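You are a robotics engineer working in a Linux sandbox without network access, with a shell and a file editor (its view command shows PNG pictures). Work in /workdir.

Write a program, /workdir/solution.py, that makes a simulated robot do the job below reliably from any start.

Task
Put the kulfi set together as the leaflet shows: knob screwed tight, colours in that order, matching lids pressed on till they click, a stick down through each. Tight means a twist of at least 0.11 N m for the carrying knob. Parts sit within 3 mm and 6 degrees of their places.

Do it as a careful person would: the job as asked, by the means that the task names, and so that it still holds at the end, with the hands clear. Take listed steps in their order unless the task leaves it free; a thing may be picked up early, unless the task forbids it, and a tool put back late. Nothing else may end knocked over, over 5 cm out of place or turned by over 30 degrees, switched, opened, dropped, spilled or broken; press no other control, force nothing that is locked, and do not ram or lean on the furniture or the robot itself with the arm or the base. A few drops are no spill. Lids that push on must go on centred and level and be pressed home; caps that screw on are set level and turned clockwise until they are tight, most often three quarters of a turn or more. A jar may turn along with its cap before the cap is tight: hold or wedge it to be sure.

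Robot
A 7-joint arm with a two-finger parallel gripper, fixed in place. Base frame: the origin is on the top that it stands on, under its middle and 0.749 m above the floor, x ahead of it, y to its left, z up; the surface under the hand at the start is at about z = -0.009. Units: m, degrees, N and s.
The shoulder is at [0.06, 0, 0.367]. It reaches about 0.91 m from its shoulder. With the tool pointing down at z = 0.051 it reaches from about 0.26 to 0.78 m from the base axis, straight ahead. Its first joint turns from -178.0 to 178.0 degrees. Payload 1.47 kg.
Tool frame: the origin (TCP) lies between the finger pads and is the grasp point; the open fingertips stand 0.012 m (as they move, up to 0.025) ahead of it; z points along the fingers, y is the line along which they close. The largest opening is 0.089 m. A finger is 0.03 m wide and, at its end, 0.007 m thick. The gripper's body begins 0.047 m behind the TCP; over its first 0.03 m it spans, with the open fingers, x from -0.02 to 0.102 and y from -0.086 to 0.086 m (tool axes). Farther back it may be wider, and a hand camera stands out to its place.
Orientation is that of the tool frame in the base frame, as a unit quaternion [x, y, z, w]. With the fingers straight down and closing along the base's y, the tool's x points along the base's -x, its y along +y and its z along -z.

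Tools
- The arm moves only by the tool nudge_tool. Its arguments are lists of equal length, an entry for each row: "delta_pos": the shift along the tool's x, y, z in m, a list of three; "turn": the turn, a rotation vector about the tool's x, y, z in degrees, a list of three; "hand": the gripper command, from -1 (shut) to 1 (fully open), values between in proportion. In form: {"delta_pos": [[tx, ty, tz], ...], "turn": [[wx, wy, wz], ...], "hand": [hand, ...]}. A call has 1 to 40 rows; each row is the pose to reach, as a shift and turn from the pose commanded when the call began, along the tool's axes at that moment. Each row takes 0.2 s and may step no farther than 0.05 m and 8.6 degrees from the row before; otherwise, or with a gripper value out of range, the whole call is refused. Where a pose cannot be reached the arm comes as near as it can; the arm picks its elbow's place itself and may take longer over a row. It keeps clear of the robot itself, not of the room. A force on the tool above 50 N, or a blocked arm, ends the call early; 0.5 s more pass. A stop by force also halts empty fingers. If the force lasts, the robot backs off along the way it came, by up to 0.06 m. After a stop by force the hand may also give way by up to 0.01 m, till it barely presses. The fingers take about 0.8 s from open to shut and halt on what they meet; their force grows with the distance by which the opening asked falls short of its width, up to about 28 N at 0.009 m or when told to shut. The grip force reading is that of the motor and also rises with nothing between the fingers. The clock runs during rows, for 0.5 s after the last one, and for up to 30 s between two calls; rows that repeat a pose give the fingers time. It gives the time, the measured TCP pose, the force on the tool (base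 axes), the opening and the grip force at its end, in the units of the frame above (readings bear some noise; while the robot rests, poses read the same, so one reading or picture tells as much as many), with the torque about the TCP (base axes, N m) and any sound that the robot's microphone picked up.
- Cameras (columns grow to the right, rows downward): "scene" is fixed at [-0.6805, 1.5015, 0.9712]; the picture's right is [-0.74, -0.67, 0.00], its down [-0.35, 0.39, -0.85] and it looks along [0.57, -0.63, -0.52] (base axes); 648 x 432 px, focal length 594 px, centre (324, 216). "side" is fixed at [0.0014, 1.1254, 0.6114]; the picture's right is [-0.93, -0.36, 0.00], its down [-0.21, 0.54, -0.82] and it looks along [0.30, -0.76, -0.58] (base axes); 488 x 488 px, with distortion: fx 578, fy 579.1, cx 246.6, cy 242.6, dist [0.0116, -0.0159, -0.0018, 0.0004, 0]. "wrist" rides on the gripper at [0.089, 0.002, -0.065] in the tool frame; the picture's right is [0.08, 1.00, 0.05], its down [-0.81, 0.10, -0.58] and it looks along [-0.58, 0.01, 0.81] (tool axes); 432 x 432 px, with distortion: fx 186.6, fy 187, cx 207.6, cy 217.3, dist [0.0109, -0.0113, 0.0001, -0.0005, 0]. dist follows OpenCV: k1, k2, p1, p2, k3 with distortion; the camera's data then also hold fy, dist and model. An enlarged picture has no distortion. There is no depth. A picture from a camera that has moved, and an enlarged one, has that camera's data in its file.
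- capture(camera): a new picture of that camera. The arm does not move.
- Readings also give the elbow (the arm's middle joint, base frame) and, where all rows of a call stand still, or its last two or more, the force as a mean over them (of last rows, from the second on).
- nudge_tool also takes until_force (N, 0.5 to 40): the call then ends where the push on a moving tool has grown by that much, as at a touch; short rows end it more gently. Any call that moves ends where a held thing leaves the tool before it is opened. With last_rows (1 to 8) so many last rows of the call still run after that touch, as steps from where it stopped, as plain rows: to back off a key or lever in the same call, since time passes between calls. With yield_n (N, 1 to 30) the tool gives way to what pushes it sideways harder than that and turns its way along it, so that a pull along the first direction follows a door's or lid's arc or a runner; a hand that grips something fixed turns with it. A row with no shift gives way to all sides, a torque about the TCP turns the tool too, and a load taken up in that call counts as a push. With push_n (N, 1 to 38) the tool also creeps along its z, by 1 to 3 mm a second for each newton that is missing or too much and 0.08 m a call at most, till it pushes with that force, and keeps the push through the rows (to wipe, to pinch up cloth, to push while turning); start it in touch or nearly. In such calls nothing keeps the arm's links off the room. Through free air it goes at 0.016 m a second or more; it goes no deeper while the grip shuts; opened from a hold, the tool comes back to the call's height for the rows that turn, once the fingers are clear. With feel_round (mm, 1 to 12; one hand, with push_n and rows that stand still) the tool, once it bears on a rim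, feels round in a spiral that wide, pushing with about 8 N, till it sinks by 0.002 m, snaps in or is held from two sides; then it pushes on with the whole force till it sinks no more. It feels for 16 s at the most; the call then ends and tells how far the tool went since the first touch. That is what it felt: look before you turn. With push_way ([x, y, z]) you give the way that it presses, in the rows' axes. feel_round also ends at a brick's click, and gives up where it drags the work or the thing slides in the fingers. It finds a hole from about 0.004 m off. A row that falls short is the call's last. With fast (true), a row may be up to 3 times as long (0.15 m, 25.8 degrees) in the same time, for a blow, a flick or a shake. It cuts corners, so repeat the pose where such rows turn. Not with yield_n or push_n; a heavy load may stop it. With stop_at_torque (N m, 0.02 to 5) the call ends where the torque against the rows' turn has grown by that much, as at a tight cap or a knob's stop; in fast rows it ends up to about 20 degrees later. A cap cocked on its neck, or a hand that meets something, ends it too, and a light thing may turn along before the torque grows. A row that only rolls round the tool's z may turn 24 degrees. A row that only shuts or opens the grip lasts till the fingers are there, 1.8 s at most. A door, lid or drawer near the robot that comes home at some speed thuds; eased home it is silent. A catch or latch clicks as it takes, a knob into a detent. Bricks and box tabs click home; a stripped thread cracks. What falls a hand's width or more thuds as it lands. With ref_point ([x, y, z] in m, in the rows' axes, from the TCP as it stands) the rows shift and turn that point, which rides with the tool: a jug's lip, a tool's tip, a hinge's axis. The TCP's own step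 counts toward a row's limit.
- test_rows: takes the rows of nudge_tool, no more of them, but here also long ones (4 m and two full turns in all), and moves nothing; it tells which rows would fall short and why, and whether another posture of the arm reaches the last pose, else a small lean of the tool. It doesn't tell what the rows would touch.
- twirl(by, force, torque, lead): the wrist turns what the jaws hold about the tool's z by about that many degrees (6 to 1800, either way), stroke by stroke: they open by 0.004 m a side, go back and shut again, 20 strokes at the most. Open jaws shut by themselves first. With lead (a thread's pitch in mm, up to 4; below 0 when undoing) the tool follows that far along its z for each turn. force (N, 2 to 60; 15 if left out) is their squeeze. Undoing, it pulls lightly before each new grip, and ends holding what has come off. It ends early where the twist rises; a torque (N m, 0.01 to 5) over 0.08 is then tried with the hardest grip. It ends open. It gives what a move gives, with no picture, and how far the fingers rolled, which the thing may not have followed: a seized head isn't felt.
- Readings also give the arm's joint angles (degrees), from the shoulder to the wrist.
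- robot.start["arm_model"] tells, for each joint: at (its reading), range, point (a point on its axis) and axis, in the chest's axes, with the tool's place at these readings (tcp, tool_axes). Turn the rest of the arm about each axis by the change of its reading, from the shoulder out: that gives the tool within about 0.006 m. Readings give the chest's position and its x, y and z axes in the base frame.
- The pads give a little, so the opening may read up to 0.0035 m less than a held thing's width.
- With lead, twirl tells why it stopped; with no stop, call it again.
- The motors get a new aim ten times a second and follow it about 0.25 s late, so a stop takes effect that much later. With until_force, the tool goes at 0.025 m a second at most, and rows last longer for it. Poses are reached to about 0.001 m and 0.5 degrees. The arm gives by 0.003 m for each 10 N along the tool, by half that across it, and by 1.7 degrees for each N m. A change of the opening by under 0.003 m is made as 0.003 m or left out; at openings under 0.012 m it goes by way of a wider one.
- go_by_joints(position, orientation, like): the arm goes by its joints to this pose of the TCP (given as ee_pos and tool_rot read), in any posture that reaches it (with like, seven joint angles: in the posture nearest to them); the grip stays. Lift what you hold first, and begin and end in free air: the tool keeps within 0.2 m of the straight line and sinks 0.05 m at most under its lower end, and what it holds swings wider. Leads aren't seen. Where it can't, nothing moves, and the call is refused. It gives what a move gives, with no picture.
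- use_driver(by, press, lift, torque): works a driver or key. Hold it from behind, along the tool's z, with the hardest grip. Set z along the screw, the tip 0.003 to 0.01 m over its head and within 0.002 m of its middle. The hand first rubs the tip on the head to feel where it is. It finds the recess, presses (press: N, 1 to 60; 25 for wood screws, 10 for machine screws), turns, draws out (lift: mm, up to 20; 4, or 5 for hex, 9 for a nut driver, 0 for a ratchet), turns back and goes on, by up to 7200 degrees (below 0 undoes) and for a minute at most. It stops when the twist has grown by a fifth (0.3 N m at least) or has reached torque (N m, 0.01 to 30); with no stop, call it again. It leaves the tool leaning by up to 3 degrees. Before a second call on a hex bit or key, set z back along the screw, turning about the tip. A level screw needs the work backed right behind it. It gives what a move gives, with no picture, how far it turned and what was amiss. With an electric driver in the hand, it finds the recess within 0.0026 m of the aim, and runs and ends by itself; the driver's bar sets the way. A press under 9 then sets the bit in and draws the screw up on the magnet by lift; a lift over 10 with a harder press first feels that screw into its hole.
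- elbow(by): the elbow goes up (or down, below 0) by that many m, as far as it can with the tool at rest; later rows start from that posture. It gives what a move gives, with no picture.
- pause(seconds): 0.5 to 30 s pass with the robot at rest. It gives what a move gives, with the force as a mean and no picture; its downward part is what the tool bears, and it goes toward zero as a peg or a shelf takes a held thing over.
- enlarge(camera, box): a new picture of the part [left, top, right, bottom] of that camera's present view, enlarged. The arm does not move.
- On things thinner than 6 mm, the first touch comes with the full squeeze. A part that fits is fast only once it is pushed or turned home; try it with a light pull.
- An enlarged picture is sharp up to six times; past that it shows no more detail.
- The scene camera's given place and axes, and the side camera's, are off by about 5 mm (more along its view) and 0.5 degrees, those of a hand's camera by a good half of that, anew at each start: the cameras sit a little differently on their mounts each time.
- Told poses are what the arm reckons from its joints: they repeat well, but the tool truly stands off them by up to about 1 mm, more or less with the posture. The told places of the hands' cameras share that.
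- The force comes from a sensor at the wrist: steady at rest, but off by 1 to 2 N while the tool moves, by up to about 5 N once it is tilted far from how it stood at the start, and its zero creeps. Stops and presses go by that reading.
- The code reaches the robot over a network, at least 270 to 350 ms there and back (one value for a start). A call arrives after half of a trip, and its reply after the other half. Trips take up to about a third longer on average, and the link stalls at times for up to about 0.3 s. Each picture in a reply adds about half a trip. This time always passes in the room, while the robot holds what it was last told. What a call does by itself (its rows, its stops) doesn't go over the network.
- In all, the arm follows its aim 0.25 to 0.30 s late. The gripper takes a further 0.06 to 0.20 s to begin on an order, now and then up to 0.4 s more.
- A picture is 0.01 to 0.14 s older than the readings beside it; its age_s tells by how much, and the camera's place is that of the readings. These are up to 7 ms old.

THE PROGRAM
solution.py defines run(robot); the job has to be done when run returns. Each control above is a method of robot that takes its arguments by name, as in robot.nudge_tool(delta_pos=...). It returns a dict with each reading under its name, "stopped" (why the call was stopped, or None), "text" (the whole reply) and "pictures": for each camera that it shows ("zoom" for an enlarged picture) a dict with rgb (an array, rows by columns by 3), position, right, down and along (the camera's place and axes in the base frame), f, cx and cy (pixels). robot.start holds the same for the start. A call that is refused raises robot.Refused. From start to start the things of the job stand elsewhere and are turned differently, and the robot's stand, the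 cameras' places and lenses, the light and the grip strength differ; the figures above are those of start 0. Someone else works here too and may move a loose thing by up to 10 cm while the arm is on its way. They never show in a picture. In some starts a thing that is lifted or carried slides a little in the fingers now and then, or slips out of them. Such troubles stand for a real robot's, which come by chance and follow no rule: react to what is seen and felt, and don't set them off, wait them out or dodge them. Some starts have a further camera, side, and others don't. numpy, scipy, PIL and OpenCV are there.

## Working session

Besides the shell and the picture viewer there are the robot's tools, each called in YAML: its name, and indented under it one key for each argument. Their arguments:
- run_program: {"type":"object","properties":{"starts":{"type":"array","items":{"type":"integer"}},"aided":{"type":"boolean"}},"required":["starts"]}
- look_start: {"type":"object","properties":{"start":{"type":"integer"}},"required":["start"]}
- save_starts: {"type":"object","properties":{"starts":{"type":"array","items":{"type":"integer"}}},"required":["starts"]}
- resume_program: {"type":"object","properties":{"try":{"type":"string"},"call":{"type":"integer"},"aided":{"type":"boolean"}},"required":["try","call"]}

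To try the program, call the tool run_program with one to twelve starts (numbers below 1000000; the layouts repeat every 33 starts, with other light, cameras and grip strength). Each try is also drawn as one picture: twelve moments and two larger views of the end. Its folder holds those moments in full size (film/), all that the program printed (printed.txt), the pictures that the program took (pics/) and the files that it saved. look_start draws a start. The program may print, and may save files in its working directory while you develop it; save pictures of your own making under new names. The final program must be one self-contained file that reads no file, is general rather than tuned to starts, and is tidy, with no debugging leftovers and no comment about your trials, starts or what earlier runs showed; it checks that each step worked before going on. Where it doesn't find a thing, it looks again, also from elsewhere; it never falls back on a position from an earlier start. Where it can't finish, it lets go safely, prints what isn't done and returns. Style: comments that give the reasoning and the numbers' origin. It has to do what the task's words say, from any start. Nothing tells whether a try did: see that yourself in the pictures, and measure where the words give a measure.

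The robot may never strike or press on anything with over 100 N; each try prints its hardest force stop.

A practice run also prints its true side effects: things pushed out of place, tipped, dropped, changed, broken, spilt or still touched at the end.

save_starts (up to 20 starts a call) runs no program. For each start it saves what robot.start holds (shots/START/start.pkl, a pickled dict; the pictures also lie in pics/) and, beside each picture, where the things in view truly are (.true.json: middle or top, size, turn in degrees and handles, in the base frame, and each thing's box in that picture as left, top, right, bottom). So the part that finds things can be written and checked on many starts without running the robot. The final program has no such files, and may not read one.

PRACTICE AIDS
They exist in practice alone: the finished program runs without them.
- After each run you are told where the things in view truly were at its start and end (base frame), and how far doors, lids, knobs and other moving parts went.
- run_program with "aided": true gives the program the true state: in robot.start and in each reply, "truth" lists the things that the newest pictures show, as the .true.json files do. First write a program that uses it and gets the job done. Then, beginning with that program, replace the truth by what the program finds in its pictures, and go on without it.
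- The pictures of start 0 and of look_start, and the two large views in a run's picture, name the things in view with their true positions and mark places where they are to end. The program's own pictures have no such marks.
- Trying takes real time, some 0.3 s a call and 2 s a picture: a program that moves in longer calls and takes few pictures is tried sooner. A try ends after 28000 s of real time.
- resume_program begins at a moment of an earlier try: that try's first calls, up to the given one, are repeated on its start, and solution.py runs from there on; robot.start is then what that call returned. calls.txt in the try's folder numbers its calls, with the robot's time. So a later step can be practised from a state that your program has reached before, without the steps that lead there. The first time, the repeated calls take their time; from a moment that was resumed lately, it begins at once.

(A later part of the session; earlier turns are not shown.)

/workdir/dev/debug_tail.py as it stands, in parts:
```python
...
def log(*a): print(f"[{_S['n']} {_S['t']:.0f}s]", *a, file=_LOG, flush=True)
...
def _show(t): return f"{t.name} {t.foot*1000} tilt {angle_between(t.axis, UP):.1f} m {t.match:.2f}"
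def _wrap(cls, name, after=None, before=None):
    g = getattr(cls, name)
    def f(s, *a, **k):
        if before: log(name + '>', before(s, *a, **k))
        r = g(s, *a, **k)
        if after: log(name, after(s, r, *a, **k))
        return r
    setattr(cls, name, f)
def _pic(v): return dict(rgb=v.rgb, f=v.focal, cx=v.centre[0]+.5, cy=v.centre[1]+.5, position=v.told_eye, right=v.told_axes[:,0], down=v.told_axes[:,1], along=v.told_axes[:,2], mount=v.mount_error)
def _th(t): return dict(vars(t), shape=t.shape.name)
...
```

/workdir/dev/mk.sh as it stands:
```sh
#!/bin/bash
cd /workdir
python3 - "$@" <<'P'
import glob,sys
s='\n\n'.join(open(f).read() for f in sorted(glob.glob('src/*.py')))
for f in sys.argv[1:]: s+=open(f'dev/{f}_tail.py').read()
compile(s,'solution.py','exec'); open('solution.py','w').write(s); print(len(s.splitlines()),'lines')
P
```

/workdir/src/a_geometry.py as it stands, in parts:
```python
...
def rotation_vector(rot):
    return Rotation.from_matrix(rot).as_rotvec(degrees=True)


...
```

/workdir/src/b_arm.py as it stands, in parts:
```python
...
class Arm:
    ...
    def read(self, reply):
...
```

```bash
cd /workdir; cat src/f_*.py src/g_*.py
```

```text
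# ---------------------------------------------------------------------------------------- scene

# The outline of a thing in plain view is borne out to 0.6 or more, a wrong guess to 0.45 at most.
PLAIN = 0.6
SEEN = 0.52
GLIMPSED = 0.33         # for things that are partly hidden, and sought only where they should be
MOUNT_SPREAD = np.array([0.003] * 3 + [0.3] * 3)        # as stated for the hand's camera
TRAY_FLOOR = 0.004
SHELVES = (66, 106, 112, 122)       # heights (mm) of rings, moulds, lids and spouts on the stand


def find_stand(views, ground, half, scales):
    """The empty stand, wherever it is round the point `ground`."""
    for guess in spot(STAND, views, ground, half, scales)[:3]:
        near = clearest(views, guess.foot)
        guess = best_pose(guess, near, guess.foot, about("z", np.arange(0, 60, 2)))
        stand = fit_widely(guess, near, 4, shift=4 * MM, turn=(0, 0, 3), scale=0.02)
        if stand.match > SEEN - 0.1:        # the camera is not calibrated yet
            return stand
    raise Setback("the stand is not in sight")


def calibrate(stand, views):
    """The stand's pose and size, and the camera's mount error, from views taken all round it."""
    if len(views) < 4:
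        raise Setback("the stand could not be viewed from all round")
    # A shifted camera shifts the stand by as much in each view.  That gives a start for the fit.
    feet = []
    for view in views:
        alone = find_stand([view], stand.foot, 0.12, stand.scale * np.array([0.97, 0.985, 1, 1.015, 1.03]))
        feet.append(view.eye + (alone.foot - view.eye) * stand.scale / alone.scale)
    system = np.block([[np.eye(3), -view.axes] for view in views] + [[np.zeros((3, 3)), 0.2 * np.eye(3)]])
    foot, shift = np.linalg.lstsq(system, np.ravel(feet + [np.zeros(3)]), rcond=None)[0].reshape(2, 3)
    start = np.concatenate([np.zeros(7), shift / MOUNT_SPREAD[:3], np.zeros(3)])
    stand = fit(replace(stand, foot=foot), views, 5 * MM, (0, 0, 3), 0.03, MOUNT_SPREAD, reach=6 * MM, start=start)
    if min(match(stand, [view]) for view in views) < SEEN:
        raise Setback("the views of the stand disagree")
    return stand, views[0].mount_error


def find_leaflet(views, stand):
    """The leaflet faces the stand.  Its rows give its heading and distance, its columns the rest."""
    views = sorted(views, key=lambda view: norm(view.eye - stand.foot))[:12]
    away = heading(stand.foot - SHOULDER) + np.arange(-110, 110, 1.5)
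    rows = Thing(Shape("rows", lines=[((-100, y, 0), (100, y, 0)) for y in LEAFLET_ROWS]), stand.foot)
    rows = best_pose(rows, views, stand.foot + np.arange(0.06, 0.32, 0.003)[:, None, None] * toward(away),
                     about("z", away - 90) @ LEAFLET_SLOPE, thinning=6)
    leaflet = best_pose(replace(rows, shape=LEAFLET), views,
                        rows.foot + np.arange(-0.2, 0.2, 0.002)[:, None] * rows.rot[:, 0], rows.rot)
    leaflet = fit(leaflet, views, 3 * MM, 1, reach=4 * MM)
    if leaflet.match < SEEN:
        raise Setback("the leaflet is not in sight")
    return leaflet


class Scene:
    """What is known of the things on the table."""

    def __init__(self, stand, views):
        self.scale, self.table = stand.scale, stand.foot[2]
        self.leaflet = find_leaflet(views, stand)
        self.white = tint(self.leaflet, BLANK_PAPER, 5, views)
        self.step_colours = [self.colour(self.leaflet, spots, 3, views) for spots in STEP_MOULDS]
        ring_colours = [self.colour(self.leaflet, disc, 6, views) for disc in FROM_ABOVE]
        if sorted(self.step_colours) != sorted(HUES) or sorted(ring_colours) != sorted(2 * self.step_colours):
            raise Setback("the leaflet's colours could not be read")

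        # The rings are alike; they are counted from the reader's right, as in the view from above.
        right = heading(self.leaflet.rot[:, 0])
        stand = replace(stand, rot=about("z", right + wrap(heading(stand.rot[:, 0]) - right, 60)), colour="black")
        rings = [Thing(RING, stand.point(ring), self.scale, colour=colour) for ring, colour in zip(RINGS, ring_colours)]
        self.stacks = [[base] for base in [stand] + rings]
        self.block = None
        self.loose = []

    @property
    def stand(self):
        return self.stacks[0][0]

    @property
    def things(self):
        return sum(self.stacks, self.loose)

    def colour(self, thing, spots, radius, views):
        return colour_name(tint(thing, spots, radius, views) / self.white)

    def ground(self, point):
        return level(point) + (self.table + TRAY_FLOOR) * UP

    def take_stock(self, views):
        """Find anew all the parts that stand on the table."""
        self.loose, self.block = [], None
        self.find_sticks(views, self.stand.foot, 0.6)
        for shape in (LID, KNOB, MOULD):
            self.admit(self.standing(shape, views, self.stand.foot, 0.65), self.missing(shape))

    def missing(self, shape, held=None):
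        """The colours of those parts of this shape whose places are not known."""
        wanted = Counter({KNOB: ["black"], STICK: 6 * [""]}.get(shape, 2 * list(HUES)))
        return wanted - Counter(thing.colour for thing in self.things + [held] if thing and thing.shape is shape)

    def admit(self, parts, wanted):
        """Add the clearest of these parts to those known, as many of each colour as are wanted."""
        for part in sorted(parts, key=lambda part: -part.match):
            if wanted[part.colour] > 0 and not any(map(part.same, self.things)):
                wanted[part.colour] -= 1
                self.home_of(part).append(part)

    def forget(self, part):
        self.loose = [other for other in self.loose if not part.same(other)]

    def home_of(self, part):
        """The stack in which a part sits as it should, or else the loose parts.  A lid that has
        dropped onto its mould is still loose."""
        for stack in self.stacks:
            if NEXT_PART.get(stack[-1].shape) is part.shape is not LID:
                seat = seat_on(stack, part.shape)
                if part.colour == seat.colour and norm(part.middle - seat.middle) < 3 * MM and part.tilt < 6:
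                    return stack
        return self.loose

    def coloured(self, part, views):
        """The part with the colour that the views show, or with "?" for a colour that it can't have."""
        if part.shape is STICK:
            bamboo = self.colour(part, np.outer(np.arange(max(part.sunk, 0) + 5, 146, 5), UP), 0, views) == "yellow"
            return replace(part, colour="" if bamboo or part.sunk > 0 else "?")
        centre, radius, _ = part.shape.rims[0]
        return replace(part, colour=self.colour(part, centre, 0.75 * radius, views) or "?")

    def standing(self, shape, views, middle, half):
        """The parts of this shape that plainly stand on the table round `middle`."""
        for guess in spot(shape, views, self.ground(middle), half, [self.scale])[:20]:
            near = clearest(views, guess.head)
            part = fit(guess, near, 3 * MM, reach=4 * MM)
            on_table = abs(part.foot[2] - self.table) < 0.012 and robot_room(part.foot) > -0.02
            if part.match > PLAIN and on_table and norm(self.stand.local(part.foot)) > 90:
                yield self.coloured(part, near)

    def strays(self, shape, views):
        """The parts of this shape that have dropped into a seat, or lie on the table or the stand."""
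        seats = [seat_on(stack, shape) for stack in self.stacks if NEXT_PART.get(stack[-1].shape) is shape]
        guesses = spot_fallen(shape, views, self.ground(self.stand.foot), 0.6, self.scale)[:15]
        if shape is not STICK:      # it may stand askew on a tray's rim
            guesses += spot(shape, views, self.ground(self.stand.foot), 0.6, [self.scale])[:8]
        for height in SHELVES:
            guesses += spot_fallen(shape, views, self.stand.point(height * UP), 0.2, self.scale)[:3]
        for guess in seats + guesses:
            near = clearest(views, guess.middle, 4)
            if guess in seats:
                part = fit(guess, near, MM, 1, pivot=guess.middle, reach=3 * MM)
            else:
                part = fit_widely(guess, near, 3, shift=3 * MM, turn=6, pivot=guess.middle, reach=4 * MM)
            lowest = part.rim_points()[:, 2].min() - self.table
            if part.match > SEEN - 0.05 and lowest > -0.008 and min(robot_room(part.middle) + 0.02, self.room(part.middle)) > 0:
                yield self.coloured(part, near)

    def find_sticks(self, views, middle, half):
        """Find the block round `middle`, and the sticks that stand in it."""
        self.loose = [part for part in self.loose if part.sunk != HOLE_DEPTH]
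        turns = about("z", np.arange(0, 180, 3))
        points, tangents = BLOCK.outline(500 * UP)
        top = self.scale * MM * HOLES[0, 2] * UP
        curves = [(self.scale * MM * points @ turn.T, tangents @ turn.T) for turn in turns]
        blocks = [fit(Thing(BLOCK, place - top, self.scale, turns[k]), clearest(views, place), 3 * MM, (0, 0, 2),
                      reach=4 * MM) for place, k in Plan(views, self.ground(middle) + top, half).find(curves)[:4]]
        block = max(blocks, key=lambda thing: thing.match, default=None)
        if block is None or block.match < SEEN:
            return
        self.block = block
        # The holes let the sticks lean by up to 4 degrees.
        leans = about("x", np.arange(-4, 4.1, 0.3))[:, None] @ about("y", np.arange(-4, 4.1, 0.3))
        leans = leans[angle_between(leans[..., 2], UP) < 4]
        for waist in block.point(HOLES - HOLE_DEPTH / 3 * UP):
            near = clearest(views, waist + 0.07 * UP)
            feet = waist - self.scale * MM * HOLE_DEPTH * 2 / 3 * leans[..., 2]
            stick = best_pose(Thing(STICK, feet[0], self.scale, sunk=HOLE_DEPTH), near, feet, leans)
            stick = fit(stick, near, (0.7 * MM, 0.7 * MM, 0.3 * MM), 1, pivot=waist, reach=1.5 * MM)
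            if stick.match > GLIMPSED:
                self.loose.append(stick)

    def follow_stand(self, views, half):
        """Find the stand again, with all that is on it: somebody may have moved it by `half`."""
        stand, mark = self.stand, self.stacks[0][-1]
        tops = [[part for part in stack if part.shape is not STICK][-1] for stack in self.stacks]
        rims = [(stand.local(top.point(centre)), radius, part)
                for top in tops for centre, radius, part in top.shape.rims[:3] if centre[2] > top.sunk]
        whole = replace(stand, shape=Shape("set", rims))
        found = []
        for guess in [mark] + spot(mark.shape, views, mark.foot, half + 0.1, [self.scale])[:5]:
            near = clearest(views, guess.head, 5)
            foot = stand.foot + level(guess.foot - mark.foot)
            guess = best_pose(replace(whole, foot=foot), near, foot, about("z", np.arange(-30, 30)) @ stand.rot)
            found.append(fit(guess, near, (3 * MM, 3 * MM, 0), (0, 0, 2), reach=4 * MM))
        whole = max(found, key=lambda thing: thing.match)
        if whole.match < GLIMPSED:
            raise Unseen("the stand is not in sight")
        for stack in self.stacks:
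            stack[:] = [part.moved(whole.foot - stand.foot, whole.rot @ stand.rot.T, stand.foot) for part in stack]

    def obstacles(self, but):
        """Points on the edges of whatever else stands on the table."""
        points = [thing.rim_points() for thing in self.things if not but.same(thing)]
        if self.block:
            points += [self.block.point(np.linspace(*ends, 20)) for ends in BLOCK.lines]
        return np.concatenate(points)

    def room(self, points):
        """How far points are from the leaflet, and from the wall, 0.17 m or more behind its foot."""
        x, _, front = np.moveaxis(MM * self.leaflet.local(points), -1, 0)
        leaflet = np.max([front, abs(x) - 0.21, points[..., 2] - self.leaflet.point((0, 305, 0))[2]], axis=0)
        wall = 0.17 - (points - self.leaflet.foot) @ unit(level(self.leaflet.rot[:, 1]))
        return np.minimum(leaflet, wall)
# ------------------------------------------------------------------------------------- planning

CRUISE = 0.21           # the hand and its load travel above this; the sticks reach 0.175 m
TRAY_RIM = 0.016
FINGER_ROOM = 0.010     # the fingers open this much wider than the part
PAD_HALF = 0.015        # half a finger's width
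YAWS = np.arange(-180.0, 180, 10)
LEANS = np.arange(-30.0, 21, 5)             # with more, the fingers hide the seat from the camera
FALLEN_LEANS = np.arange(-100.0, 101, 5)    # a lying part has to be taken across its axis


def hand_boxes(gap):
    """Boxes (box, axis, low or high) in the tool frame that hold the hand, from pictures of it."""
    g = gap / MM / 2
    # From and to, in mm: x, y, and the height over the fingertips.
    finger = [(-15, 15, g, g + 7.5, 0, 42), (-8, 8, g, g + 15, 11, 42), (-15, 15, g, g + 28, 42, 52),
              (-15, 15, g, g + 39, 52, 63), (-15, 15, g, g + 50, 63, 90)]
    body = [(-28, 28, -54, 54, 66, 100), (-39, 39, -54, 54, 100, 300), (-62, -36, -20, 20, 100, 150)]
    camera = [(70, 112, -14, 14, 76, 115), (35, 80, -14, 14, 105, 160)]
    boxes = MM * np.concatenate([finger, np.multiply(finger, (1, 1, -1, -1, 1, 1)), body, camera]).reshape(-1, 3, 2)
    boxes[:, 2] = finger_reach(gap) - boxes[:, 2]
    return np.sort(boxes)


def hand_corners(gap):
    return np.array([corner for box in hand_boxes(gap) for corner in itertools.product(*box)])


def placed(points, pos, rot):
    """Points of the tool frame in the base frame, for one pose or many."""
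    return pos[..., None, :] + points @ inverse(rot)


def hand_room(pos, rot, gap, points):
    """How far the hand stays from these points, up to 0.02 m."""
    boxes = hand_boxes(gap).astype(np.float32)
    corners = placed(hand_corners(gap), pos, rot).reshape(-1, 3)
    points = points[np.all((points > corners.min(axis=0) - 0.02) & (points < corners.max(axis=0) + 0.02), axis=-1)]
    local = ((points - pos[..., None, :]) @ rot).astype(np.float32)
    near = np.all((local > boxes[..., 0].min(axis=0) - 0.02) & (local < boxes[..., 1].max(axis=0) + 0.02), axis=-1)
    room, local = np.full(near.shape, 0.02), local[near]
    room[near] = np.min([np.maximum(low - local, local - high).max(axis=-1) for low, high in inverse(boxes)], axis=0)
    return room.min(axis=-1, initial=0.02)


def grip_pose(part, yaw, lean):
    """The TCP and tool axes at which the pads hold `part`, for one yaw and lean or many.

    The lean counts from the part's axis, and the yaw for a lying part from that axis's heading.
    """
    handling, waist = HANDLING[part.shape], part.waist
    rot = swing(UP, part.axis) @ tool_axes(yaw + part.lying * heading(part.axis), lean)
    x, z = rot[..., 0], rot[..., 2]
    # The pads have to stay over a floor: what the part rests on, or 2 mm over a lid's top.  Where
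    # there is little room, leaning pads take the waist so near their lower corners that they cover it.
    if part.shape is LID:
        normal, room = part.axis, MM * handling.depth
    else:
        normal, room = UP, waist[2] - part.rim_points()[:, 2].min()
    side, down = (x @ normal)[..., None], np.maximum(-z @ normal, 1e-3)[..., None]
    inset = np.minimum(PAD_HALF, room / 2 / np.maximum(abs(side), 1e-3))
    depth = np.minimum(MM * handling.depth, (room - inset * abs(side)) / down)
    return waist + np.sign(side) * (PAD_HALF - inset) * x + (depth - finger_reach(part.width)) * z, rot


@dataclass
class Route:
    """The hand's way down to a part or a seat."""
    grip: np.ndarray        # the TCP at the bottom,
    hover: np.ndarray       # where it looks from,
    gate: np.ndarray        # and at cruising height
    rot: np.ndarray
    joints: np.ndarray      # at the gate
    yaw: float
    lean: float

    @property
    def has_view(self):
        return LEANS[0] - 3 < self.lean < LEANS[-1] + 3


class Routes:
    """The routes to one place, by yaw, lean and family of postures, and what each costs."""

    def __init__(self, planner, part, leans, setting):
        handling = HANDLING[part.shape]
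        self.yaws, self.leans = np.array([0.0, 180]) if part.lying else YAWS, np.array(leans)
        grip, self.rot = grip_pose(part, self.yaws[:, None], self.leans)
        back = -self.rot[..., 2]
        if setting:     # from 65 mm over its mouth, the part leaves the seat in sight
            hover = grip + MM * (handling.entry + 65) * UP
        else:           # low parts are lifted along the fingers, which leads away from the plate
            hover = grip + MM * handling.lift * (back if part.lying or part.shape in (KNOB, LID) else UP)
        # At cruising height the arm reaches less far out.
        out = level(hover - SHOULDER)
        gate = hover + (np.clip(norm(out), 0, 0.66) - norm(out))[..., None] * unit(out)
        lowest = placed(hand_corners(part.width), 0 * grip, self.rot)[..., 2].min(axis=-1)
        gate[..., 2] = np.maximum(CRUISE + np.maximum(norm(grip - part.foot), -lowest), hover[..., 2])
        self.places = np.array([grip, hover, gate])

        strains, joints = easiest(self.places, self.rot)
        self.joints = joints[2]
        self.cost = strains.max(axis=0) + effort(joints[:-1], joints[1:]).sum(axis=0) + 0.6 * abs(WRIST_SIDE)
        wrist = forward(np.nan_to_num(joints[:2]))[2][-1]       # its housing is 0.06 m in radius
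        self.cost += UNFIT * ((wrist[..., 2] < 0.17) | (planner.scene.room(wrist) < 0.07)).any(axis=0)
        room = np.min([planner.room(grip + share * (hover - grip), self.rot, part) for share in (0, 0.4, 1)], axis=0)
        # Pads that lean by over 20 degrees would hold a lying stick by their very corners.
        tilt, limit = angle_between(back, UP), 105 if setting else 21 if part.lying and part.shape is STICK else 55
        self.cost += (4 * np.maximum(1 - room / 0.012, 0) ** 2 + tilt / 20 + UNFIT * ((room < 0) | (tilt > limit)))[..., None]
        for route in planner.failed:
            alike = (norm(grip - route.grip) < 0.02) & (angle_between(self.rot[..., 1], route.rot[:, 1]) < 25)
            self.cost[alike & (abs(self.leans - route.lean) < 25), family(route.joints)] += 3

    def route(self, yaw, lean, kin):
        return Route(*self.places[:, yaw, lean], self.rot[yaw, lean], self.joints[yaw, lean, kin],
                     self.yaws[yaw], self.leans[lean])


class Planner:
    """Chooses how the hand comes at the parts."""

    def __init__(self, scene, arm):
        self.scene, self.arm = scene, arm
        self.failed = []        # routes that did not work; others are preferred to them

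    def room(self, pos, rot, part):
        """How far the hand stays from everything but `part`, when it is opened for that part."""
        gap = part.width + FINGER_ROOM
        things = hand_room(pos, rot, gap, np.concatenate([self.scene.obstacles(part), ROBOT_EDGES]))
        corners = placed(hand_corners(gap), pos, rot)
        trays = corners[..., hand_corners(gap)[:, 2] < 0, 2] - self.scene.table - TRAY_RIM       # all but the tips
        return np.min([things, trays.min(axis=-1), self.scene.room(corners).min(axis=-1) - 0.01], axis=0)

    def route(self, part, leans, setting=False, seat=None, roll=None):
        """The easiest route to `part`, or for `setting` it down there.

        A part keeps its lean in the fingers, so with a `seat` the lean has to suit that too, and the
        wrist had best turn over before the part is taken.  With `roll`, the last joint is to stand
        near that angle.
        """
        routes = Routes(self, part, leans, setting)
        cost = routes.cost + effort(self.arm.joints, routes.joints)
        if seat is not None:
            onward = Routes(self, seat, leans, True).cost.min(axis=0)
            cost += (onward[:, None] + 3 * abs(WRIST_SIDE[:, None] - WRIST_SIDE)).min(axis=-1)
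        if roll is not None:
            cost += np.nan_to_num((routes.joints[..., 6] - roll) / 20) ** 2
        if cost.min() >= UNFIT:
            raise Setback(f"the hand finds no way to the {part.name}")
        return routes.route(*np.unravel_index(cost.argmin(), cost.shape))
```

```bash
cd /workdir; cat src/h_*.py; cat dev/debug_tail.py
```

```text
# ------------------------------------------------------------------------------------------ job

SWEEP_STEP = 23
SWEEP = np.arange(-130, 101, SWEEP_STEP)    # bearings from the shoulder that take in the whole table
TIGHT = 0.2             # N m: the task's 0.11, and as much again for the sensor's error
ATTEMPTS = 10           # at each step


class Job:
    """The leaflet's steps, one after the other."""

    def __init__(self, robot):
        self.arm = Arm(robot)
        self.camera = Camera(robot, self.arm)
        self.scene = self.planner = None
        self.route = None       # the way that the hand last came down, while it is down
        self.held = None        # the part in the fingers, in the tool frame
        self.origin = None      # that part as it was found, and the route to it
        self.free_force = self.arm.force    # the force's reading with nothing in touch

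    # ---- getting about

    def room(self, points):
        """How far points are within the space that is free for travelling."""
        if self.scene is None:      # the leaflet and the wall begin beyond this radius
            around = 0.47 - norm(level(points - SHOULDER))
        else:
            around = self.scene.room(points) - 0.03
        return np.min([around, robot_room(points) - 0.01, points[..., 2] - (CRUISE - 0.02)], axis=0)

    def outline(self):
        """Points on the hand and its load, in the tool frame."""
        return np.concatenate([hand_corners(self.arm.gap)] + ([self.held.rim_points()[::6]] if self.held else []))

    def travel(self, joints):
        self.rise()
        self.arm.travel(joints, self.outline(), self.room)

    def approach(self, route):
        """Travel to a route's gate and come down to hover."""
        try:
            self.travel(route.joints)
            if not self.arm.reaches([route.hover, route.grip - 0.008 * UP], route.rot):
                raise Setback("the way down is out of reach")
            self.route = route
            self.arm.move(route.hover, step=0.02, still=2)
        except Setback as setback:
            if not isinstance(setback, Slipped):
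                self.planner.failed.append(route)
            raise

    def hover(self):
        """Go back up to the height from which the hand looks."""
        arm, way = self.arm, self.route.hover - self.route.grip
        if arm.aim[2] < self.route.hover[2] - MM:
            arm.move(arm.aim + way * (self.route.hover[2] - arm.aim[2]) / way[2], step=0.012, still=2)

    def rise(self):
        """Go back up to cruising height by the way that the hand came."""
        if self.route and norm(self.arm.pos - self.route.gate) > 0.015:
            self.hover()
            self.arm.move(self.route.gate, self.route.rot, step=0.025)
        self.route = None

    # ---- looking

    def go_to_look(self, pos, rot):
        """Go to the first of these poses that suits the arm; tells whether that worked."""
        self.rise()
        cost, joints = easiest(pos, rot)
        low = placed(self.outline(), pos, rot)[..., 2].min(axis=-1) < CRUISE - 0.02
        cost += effort(self.arm.joints, joints) + 3 * abs(WRIST_SIDE) + (np.arange(len(pos)) + UNFIT * low)[:, None]
        try:
            if cost.min() < UNFIT:
                self.travel(joints[np.unravel_index(cost.argmin(), cost.shape)])
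                self.arm.rest()
        except Slipped:
            raise
        except Setback:
            return False
        return cost.min() < UNFIT

    def sweep(self, bearings):
        """Pictures of the table from high up, a near and a far one at each of these bearings."""
        views = []
        if heading(self.arm.pos - SHOULDER) > np.mean(bearings):
            bearings = bearings[::-1]
        for bearing in bearings:
            # Held sideways, the camera sees from the robot's foot out to the arm's reach.
            rot = about("z", bearing) @ about("y", -10) @ tool_axes(90, 18)
            eyes = level(SHOULDER) + 0.37 * toward(bearing) + np.outer([0.53, 0.49], UP)
            if self.go_to_look(eyes - rot @ self.camera.place, rot):
                for outward in (-9, 31):
                    views.append(self.camera.zoom(eyes[0] - about("z", bearing) @ about("y", -outward) @ UP, 0.45))
        if not views:
            raise Setback("the arm gets to no place from which to look")
        return views

    def circle_stand(self, stand):
        """Pictures of the stand from all round, at two leans and several distances."""
        middle, views = stand.point(45 * UP), []
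        for yaw, lean, distance in ((-130, 18, 0.36), (-75, 0, 0.26), (0, 0, 0.3), (75, 0, 0.26), (130, 18, 0.36)):
            rot = tool_axes(heading(middle - SHOULDER) + yaw, lean)
            places = [self.camera.standpoint(middle, rot, distance + more) for more in (0, 0.05, 0.1, 0.15)]
            if self.go_to_look(np.array(places), rot):
                views.append(self.camera.zoom(middle, 0.11))
        return views

    def study(self):
        """Find the stand, calibrate the camera on it, read the leaflet and find the parts."""
        self.arm.move(level(self.arm.pos) + 0.42 * UP)      # well above the leaflet
        for offset in (0, 8, -8, 4):
            try:
                views = self.sweep(SWEEP + offset)
                stand = find_stand(views, np.array([0.2, 0, 0]), 0.6, np.arange(0.88, 1.13, 0.015))
                stand, mount_error = calibrate(stand, self.circle_stand(stand))
                for view in views:
                    view.correct(mount_error)
                self.scene = Scene(stand, views)
            except Setback as setback:
                trouble = setback
            else:
                self.camera.mount_error = mount_error
                self.planner = Planner(self.scene, self.arm)
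                self.scene.take_stock(views)
                return
        raise trouble

    def look_round(self, shape, attempt):
        """Find the stand and the loose parts again, and any of this shape that have fallen.  Each
        attempt looks from other places."""
        scene = self.scene
        bearings = SWEEP + wrap(9 * attempt, SWEEP_STEP)
        views = self.sweep(bearings[abs(bearings - heading(scene.stand.foot - SHOULDER)) < 110])
        scene.follow_stand(views, 0.12)
        close = self.circle_stand(scene.stand)
        if close:
            scene.follow_stand(close, 0.01)
        scene.take_stock(views + close)
        missing = scene.missing(shape, self.held)
        if missing:
            scene.admit(scene.strays(shape, views + close), missing)

    def close_up(self, thing, margin):
        """A picture of as much of a thing as stands out of what holds it."""
        points = thing.rim_points()
        points = points[thing.local(points)[:, 2] > thing.sunk]
        return self.camera.zoom(points.mean(axis=0), norm(points - points.mean(axis=0)).max() + margin)

    def measure(self, thing):
        """A thing as a close picture shows it, with its plainest rim in the right place."""
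        seen = fit_widely(thing, [self.close_up(thing, 0.02)], 4, shift=(1.5 * MM, 1.5 * MM, MM), turn=1,
                          pivot=thing.head, reach=4 * MM)
        if seen.match < GLIMPSED or norm(level(seen.head - thing.head)) > 5 * MM:
            raise Unseen(f"the {thing.name} is not where it should be")
        return seen

    def recheck(self, part):
        """A loose part as it shows from the hovering hand, which also notices new neighbours."""
        scene = self.scene
        if part.sunk == HOLE_DEPTH:
            scene.find_sticks([self.camera.zoom(scene.block.point(80 * UP), 0.1)], scene.block.foot, 0.15)
            seen = next(filter(part.same, scene.loose), None)
        else:
            view = self.camera.zoom(part.middle, 0.085)
            scene.forget(part)
            # One picture tells the height of a fallen part less well than the sweep did.
            freedom = dict(shift=(3 * MM, 3 * MM, MM), turn=(2, 2, 4)) if part.tilt else dict(shift=3 * MM)
            seen = fit_widely(part, [view], 4, pivot=part.middle, reach=6 * MM, **freedom)
            if seen.match > (GLIMPSED if part.lying else SEEN):
                scene.loose.append(seen)
                for shape in (MOULD, LID):
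                    scene.admit(scene.standing(shape, [view], part.foot, 0.13), Counter(list(HUES)))
        if seen not in scene.loose or norm(level(seen.middle - part.middle)) > 8 * MM:
            raise Unseen(f"the {part.name} is no longer where it was")
        return seen

    def measure_held(self):
        """See how the part sits in the fingers.  They hide a stick that they hold crosswise."""
        part = self.carried()
        if part.shape is not STICK or self.route.has_view:
            seen = (fit_held_stick if part.shape is STICK else fit_held)(part, self.close_up(part, 0.012), self.arm.rot)
            if seen.match > GLIMPSED:
                self.hold(seen)

    # ---- handling

    def hold(self, part):
        self.held = replace(part, sunk=BARE).moved(-self.arm.pos, self.arm.rot.T, self.arm.pos)

    def carried(self):
        """The held part in the base frame."""
        return self.held.moved(self.arm.pos, self.arm.rot)

    def pose_for(self, goal):
        """The TCP and tool axes that bring the held part to `goal`."""
        part = self.carried()
        turn = swing(part.axis, goal.axis)
        return goal.foot + turn @ (self.arm.pos - part.foot), turn @ self.arm.rot

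    def straddle(self, part):
        """Come down round a part from hovering, with a last look before the fingers get to it."""
        arm, route = self.arm, self.route
        pos, rot = grip_pose(part, route.yaw, route.lean)
        if self.planner.room(pos, rot, part) < -MM:
            raise Setback(f"something now stands beside the {part.name}")
        arm.move(pos + 0.04 * unit(route.hover - route.grip), rot, step=0.02, still=2)
        self.measure(part)
        # Beside a lying part the fingertips feel for the table.
        met = arm.feel(pos - part.lying * 3 * MM * UP, force=5, step=0.001 if part.lying else 0.005)
        if met and not (part.lying and arm.pos[2] < pos[2] + 3 * MM):
            self.planner.failed.append(route)
            raise Setback(f"the fingers met something on the way to the {part.name}")
        return part.moved(arm.pos - pos) if met else part

    def close(self, part):
        arm = self.arm
        arm.set_gap(max(part.width - MM * HANDLING[part.shape].squeeze, 0))
        if not max(part.width - 4.2 * MM, 1.5 * MM) < arm.opening < part.width + 3 * MM:    # the pads give a little
            arm.set_gap(part.width + FINGER_ROOM)
            raise Setback(f"the fingers missed the {part.name}")
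        arm.held_width = arm.opening
        self.hold(part)

    def let_go(self):
        part, self.held = self.held, None
        self.arm.set_gap(part.width + FINGER_ROOM)

    def choose(self, seat):
        """A part that suits this seat, and the route to it."""
        def rank(part):
            # What has fallen on the stand is in the way.  Taking the nearest part frees the way to
            # the rest, and lying parts need the most room.
            return part.foot[2] < self.scene.table + 0.04, part.lying, norm(part.foot - SHOULDER)

        parts = [part for part in self.scene.loose if part.name == seat.name]
        parts += [part.moved(0, part.rot @ about("x", 180) @ part.rot.T, part.middle)
                  for part in parts if part.lying and part.shape is STICK]      # a stick's ends are alike
        trouble = f"no {seat.name} is in sight"
        for part in sorted(parts, key=rank):
            try:
                return part, self.planner.route(part, FALLEN_LEANS if part.tilt > 20 else LEANS, seat=seat)
            except Setback as setback:
                trouble = setback
        raise Unseen(trouble)

    def fetch(self, seat):
        """Pick up a part that suits this seat."""
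        self.rise()
        part, route = self.choose(seat)
        self.arm.set_gap(part.width + FINGER_ROOM)
        self.approach(route)
        part = self.straddle(self.recheck(part))
        self.close(part)
        self.scene.forget(part)
        self.origin = part, route

    def put_back(self):
        """Set the held part down as it was found."""
        part, route = self.origin
        self.approach(route)
        self.measure_held()
        pos, rot = self.pose_for(part)
        self.arm.move(pos + route.hover - route.grip, rot)
        self.arm.feel(pos - 0.005 * UP)
        self.let_go()
        self.scene.loose.append(part)

    def lower(self, seat, offset):
        """Set the held part down on its seat, upright; tells whether it went in all the way."""
        arm, entry = self.arm, seat.scale * MM * HANDLING[seat.shape].entry
        home, rot = self.pose_for(seat.moved(offset))
        arm.move(home + (entry + 0.015) * UP, rot, step=0.015)
        # Friction leaves the arm a little off its aim, and alike all the way down.
        arm.move(home + (entry + 0.005) * UP, step=0.004)
        home = home + level(arm.aim - arm.pos)
        met = entry > 0.02 and (arm.feel(home + (entry - 0.008) * UP) or arm.feel(home + 0.008 * UP, force=5, step=0.005))
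        met = met or arm.feel(home - 0.008 * UP, step=0.001)
        # A knob on its stud's chamfer, or a mould on its socket's rim, stops 4 mm high.  A stick that is
        # through its lid finds the rest of the way.
        high = seat.foot[2] + (entry - 0.02 if seat.shape is STICK else 2.5 * MM)
        if self.carried().foot[2] > high and seat.shape is not STICK:
            self.measure_held()     # it may just have slid down in the fingers
        if met and self.carried().foot[2] < high:
            return True
        arm.move(level(arm.aim) + (home[2] + entry + 0.008) * UP, step=0.01)
        return False

    def set_down(self, stack):
        """Carry the held part to the top of a stack and seat it there."""
        arm, shape = self.arm, self.held.shape
        handling = HANDLING[shape]
        lean = np.degrees(np.arctan2(self.held.axis[0], -self.held.axis[2]))
        self.approach(self.planner.route(seat_on(stack, shape), [lean], setting=True))
        # Where a part stops high, it is looked at again, and then tried round about the aim.
        around = toward(np.array([0, 180, 60, 240, 120, 300]) + self.route.yaw)
        for offsets in ([0 * UP], [0 * UP, *around], [0 * UP, *(1.9 * around @ about("z", 30))]):
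            self.hover()
            seat = seat_on(stack[:-1] + [self.measure(stack[-1])] if self.route.has_view else stack, shape)
            arm.feel(*self.pose_for(seat.moved(MM * (seat.scale * handling.entry + 20) * UP)), force=5, step=0.005)
            arm.rest()
            self.measure_held()
            self.free_force = arm.force
            for offset in offsets:
                if self.lower(seat, 1.2 * MM * handling.play * offset):
                    return seat
        self.planner.failed.append(self.route)
        raise Unseen(f"the {shape.name} does not go into its seat")

    def press(self):
        """Press the held lid down till it snaps.  Push fits take up to 35 N."""
        arm = self.arm
        for _ in range(25):
            push = arm.force - self.free_force
            if "snap" in arm.heard or push[2] > 41:
                break
            # The arm yields sideways as it presses; following that force keeps the stand in place.
            arm.move(arm.aim - 1.5 * MM * UP + 0.15 * MM * level(push), still=2)
        arm.move(arm.aim + 0.3 * MM * push[2] * UP)
        if "snap" not in arm.heard:
            raise Setback("the lid did not snap")

    def screw(self, stack):
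        """Turn the knob down by half turns, then tighten it."""
        arm, knob = self.arm, stack[-1]
        self.rise()
        arm.set_gap(knob.width + FINGER_ROOM)
        self.approach(self.planner.route(knob, [0], roll=-90))
        self.straddle(knob.moved(level(self.measure(knob).head - knob.head)))
        start = arm.aim_rot
        for _ in range(24):     # the thread has six turns of 1 mm
            slack = arm.moment[2]
            self.close(stack[-1])
            # Stops come late, so the turn is slow, lest the thread be strained.
            if arm.roll(180, step=4.6, advance=0.5 * MM, stop_at_torque=0.08):
                for _ in range(8):
                    arm.roll(2, still=2)
                    if arm.moment[2] - slack > TIGHT:
                        return self.let_go()
            stack[-1] = stack[-1].moved(-0.5 * MM * UP)
            self.let_go()
            arm.roll(-angle_between(start[:, 0], arm.aim_rot[:, 0]))
        raise Setback("the knob does not get tight")

    def inspect(self, stack):
        """See that the part last fitted on a stack sits there, now that the hand has let go."""
        if not (self.route and self.route.has_view):
            self.approach(self.planner.route(stack[-1], LEANS, setting=True))
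        self.hover()
        try:
            self.measure(stack[-1])
        except Unseen:
            if stack[-1].shape in (MOULD, STICK):       # knob and lids are known to be fast
                stack.pop()
            raise

    def fit_part(self, stack, shape):
        """Fetch a part, fit it on the stack, and see that it sits there."""
        if stack[-1].shape is not shape:
            if not self.held:
                self.fetch(seat_on(stack, shape))
            self.arm.heard = ""
            seat = self.set_down(stack)
            if shape is LID:
                self.press()
            self.let_go()
            stack.append(seat)
        if shape is KNOB:
            self.screw(stack)
        self.inspect(stack)

    def persist(self, stack, shape):
        """Carry out one step.  After a setback the part is gripped anew, and if something was not
        where it should be, everything is looked at again."""
        lost = False
        for attempt in range(ATTEMPTS):
            try:
                if self.held and shape is not STICK:        # a stick's hole in the block is too tight for that
                    self.put_back()
                if lost:
                    self.look_round(shape, attempt)
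                    lost = False
                return self.fit_part(stack, shape)
            except Setback as setback:
                trouble, lost = setback, lost or isinstance(setback, Unseen)
                if isinstance(setback, Slipped):
                    self.held = None
        raise trouble

    def steps(self):
        """The leaflet's steps as (stack, shape of the part that goes on it)."""
        centre, *rings = self.scene.stacks
        rings.sort(key=lambda stack: norm(stack[0].foot - SHOULDER))
        by_step = sorted(rings, key=lambda stack: self.scene.step_colours.index(stack[0].colour))
        return ([(centre, KNOB)] + [(ring, MOULD) for ring in by_step]
                + [(ring, LID) for ring in rings[::-1]] + [(ring, STICK) for ring in rings])

    def withdraw(self):
        """Leave the hand empty and clear of everything."""
        with contextlib.suppress(Setback):
            if self.held:
                self.put_back()
        with contextlib.suppress(Setback):
            self.rise()


def run(robot):
    job, steps = Job(robot), []
    try:
        job.study()
        steps = job.steps()
        while steps:
            job.persist(*steps[0])
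            steps.pop(0)
    except (Setback, robot.Refused) as trouble:
        left = Counter(shape.name for _, shape in steps)
        print(f"Stopped: {trouble}.  Not fitted:", ", ".join(f"{count} x {name}" for name, count in left.items()) or "all")
    job.withdraw()


# ======== debug
import time as _time, pickle as _pickle, traceback as _tb, os as _os
np.set_printoptions(precision=1, suppress=True, linewidth=200)
_LOG = open('log.txt', 'w'); _REC = []; _S = {'n': 0, 't': 0, 't0': _time.time()}
def log(*a): print(f"[{_S['n']} {_S['t']:.0f}s]", *a, file=_LOG, flush=True)
class _Spy:
    def __init__(s, r): s.r = r; s.start = r.start; s.Refused = r.Refused
    def __getattr__(s, k):
        def f(**kw):
            try: R = getattr(s.r, k)(**kw)
            except s.r.Refused as e: log('REFUSED', k, e, np.round(kw.get('like', 0))); raise
            _S['n'] += 1; _S['t'] = R.get('t', _S['t'])
            if R.get('heard'): log('heard', R['heard'], R['ee_pos'], R['finger_gap'])
            if R.get('stopped') and 'asked' not in R['stopped'] or 'out of reach' in R['text'] or 'fall short' in R['text']: log('TEXT', k, R['ee_pos'], R['finger_gap'], R['force'], R['text'].split('chest axes')[-1].split('\n', 1)[-1][:400].replace('\n', ' | '))
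            return R
        return f
def _show(t): return f"{t.name} {t.foot*1000} tilt {angle_between(t.axis, UP):.1f} m {t.match:.2f}"
def _wrap(cls, name, after=None, before=None):
    g = getattr(cls, name)
    def f(s, *a, **k):
        if before: log(name + '>', before(s, *a, **k))
        r = g(s, *a, **k)
        if after: log(name, after(s, r, *a, **k))
        return r
    setattr(cls, name, f)
def _pic(v): return dict(rgb=v.rgb, f=v.focal, cx=v.centre[0]+.5, cy=v.centre[1]+.5, position=v.told_eye, right=v.told_axes[:,0], down=v.told_axes[:,1], along=v.told_axes[:,2], mount=v.mount_error)
def _th(t): return dict(vars(t), shape=t.shape.name)
_fw = fit_widely
def fit_widely(guess, views, tries, **k):
    r = _fw(guess, views, tries, **k); who = _tb.extract_stack()[-2].name
    if who == '<listcomp>': who = _tb.extract_stack()[-3].name
    if who == 'measure': who += '_' + _tb.extract_stack()[-3].name
    if who not in ('find_stand', 'strays'):
        ax = k.get('axes', _S['job'].arm.rot)
        log(f'  #{len(_REC)}', who, _show(r), 'd(tool)', (r.head - guess.head) @ ax * 1000, 'turn', rotation_vector(r.rot @ guess.rot.T) @ ax)
        _REC.append(dict(who=who, guess=_th(guess), seen=_th(r), view=_pic(views[0]), k=k, pos=_S['job'].arm.pos, rot=_S['job'].arm.rot, gap=_S['job'].arm.opening))
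    return r
_wrap(Job, 'study', lambda s, r: f"{_show(s.scene.stand)} s {s.scene.scale:.3f} mount {s.camera.mount_error*[1000,1000,1000,10,10,10]} {s.scene.step_colours}")
_wrap(Scene, 'take_stock', lambda s, r, v, held=None: _REC.append(dict(who='stock', views=[_pic(x) for x in v], stacks=[[_th(t) for t in k] for k in s.stacks], white=s.white, leaflet=_th(s.leaflet))) or f'#{len(_REC)-1}' + ''.join('\n      ' + _show(t) for t in s.loose))
_wrap(Scene, 'follow_stand', lambda s, r, v, h: _show(s.stand) + f' yaw {heading(s.stand.rot[:,0]):.1f}')
_wrap(Job, 'approach', lambda s, r, R: f"at {s.arm.joints.round()}", lambda s, R: f"grip {R.grip*1000} yaw {wrap(R.yaw-heading(R.grip-SHOULDER)):.0f} lean {R.lean:.0f} q {R.joints.round()}")
_wrap(Job, 'recheck', lambda s, r, p: _show(r))
_wrap(Job, 'look_round', lambda s, r, sh, a: str([len(k) for k in s.scene.stacks]) + ''.join('\n      * ' + _show(t) for t in s.scene.loose if t.shape is sh))
_wrap(Job, 'put_back', lambda s, r: f'{s.arm.pos*1000}')
_wrap(Job, 'close', lambda s, r, p: f"opening {s.arm.opening*1000:.1f} of {p.scale*HANDLING[p.shape].width:.1f} held {s.held.foot*1000} F {s.arm.force} q {s.arm.joints.round()}")
_wrap(Job, 'lower', lambda s, r, seat, o: f"{r} off {o*1000} foot-seat {(s.carried().foot-seat.foot)*1000} F {s.arm.force-s.free_force} q {s.arm.joints.round()}")
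_wrap(Job, 'press', lambda s, r: f"{r} F {s.arm.force-s.free_force} max {_S.pop('F', 0)}", lambda s: _S.pop('F', 0) is None or '')
_wrap(Job, 'screw', lambda s, r, k: f"{r} M {_S['M']*100} F {s.arm.force} z {s.arm.pos*1000}")
_wrap(Job, 'persist', None, lambda s, k, sh: f"======== {k[0].colour} {sh.name} r {norm(level(k[0].foot-SHOULDER)):.3f} real {_time.time()-_S['t0']:.0f}")
_rd = Arm.read
def _read(s, R):
    _rd(s, R)
    if norm(s.force) > norm(_S.get('F', np.zeros(3))): _S['F'] = s.force
    if s.moment[2] > _S.get('M', np.zeros(3))[2]: _S['M'] = s.moment
Arm.read = _read
def _si(s, *a):
    Exception.__init__(s, *a); log('SETBACK', type(s).__name__, *a); _print(_S['n'], *a)
Setback.__init__ = _si
_ji = Job.__init__
def _init(s, r): _S['job'] = s; _ji(s, r)
Job.__init__ = _init
_run = run; _print = print
def print(*a, **k):
    _print(*a, **k)
    if 'file' not in k: log('PRINT', *a)
def run(robot):
    try: _run(_Spy(robot))
    except Exception: log(_tb.format_exc()); _print(_tb.format_exc()[-200:])
    finally: _pickle.dump(_REC, open('rec.pkl', 'wb')); log('end real', _time.time() - _S['t0'])
```

```bash
cd /workdir; sed -i '/^from scipy.optimize import least_squares$/d' src/a_geometry.py; python3 - <<'P'
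p='dev/debug_tail.py'; s=open(p).read()
s=s.replace("_wrap(Job, 'study'", """_fs = fit_held_stick
def fit_held_stick(guess, view, rot):
    r = _fs(guess, view, rot)
    log(f'  #{len(_REC)}', 'heldstick', _show(r), 'dfoot(tool)', (r.foot - guess.foot) @ rot * 1000, 'turn', rotation_vector(r.rot @ guess.rot.T) @ rot)
    _REC.append(dict(who='heldstick', guess=_th(guess), seen=_th(r), view=_pic(view), k={}, pos=_S['job'].arm.pos, rot=rot, gap=_S['job'].arm.opening))
    return r
_wrap(Job, 'study'""",1)
open(p,'w').write(s)
P
dev/mk.sh debug; cat dev/st.py; ls runs | tail -5
```

```text
1729 lines
import re,glob,sys,numpy as np,collections
np.set_printoptions(precision=2,suppress=True,linewidth=200)
D=collections.defaultdict(list)
num=lambda s:[float(x) for x in s.split()]
for f in [g for a in sys.argv[1:] for g in glob.glob(f'/workdir/runs/{a}*/log.txt')]:
    cur=None;q=None
    for l in open(f):
        if m:=re.search(r'persist> =+ \w+ (\w+)',l): cur=m[1]
        if m:=re.match(r'      (?:\w+ )?(\w+) \[.* m (\S+)',l): D['sweep',m[1]].append([float(m[2])])
        if m:=re.search(r'#\d+ (\w+) (?:\w+ )?(\w+) \[.*tilt (\S+) m (\S+) d\(tool\) \[(.*?)\] turn \[(.*?)\]',l): D[m[1],m[2]].append([float(m[4]),float(m[3])]+num(m[5])+num(m[6])[1:2])
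        if m:=re.search(r'lower (\w+) off.*foot-seat \[(.*?)\] F \[(.*?)\]',l): D['lower '+m[1],cur].append(num(m[2])+num(m[3]))
        if m:=re.search(r'press (\w+) F.*max \[(.*?)\]',l): D['press',m[1]].append(num(m[2]))
        if m:=re.search(r'screw (\w+) M \[(.*?)\]',l): D['screw',m[1]].append(num(m[2])[2:])
        if m:=re.search(r'grip opening (\S+) of (\S+)',l): D['open',cur].append([float(m[1])-float(m[2])])
for k in sorted(D):
    a=np.array(D[k]); print(*k,len(a),'min',a.min(0),'p5 %.2f'%np.percentile(a[:,0],5),'max',a.max(0))
025_start144
025_start151
026_start132
027_start132
028_start132
```

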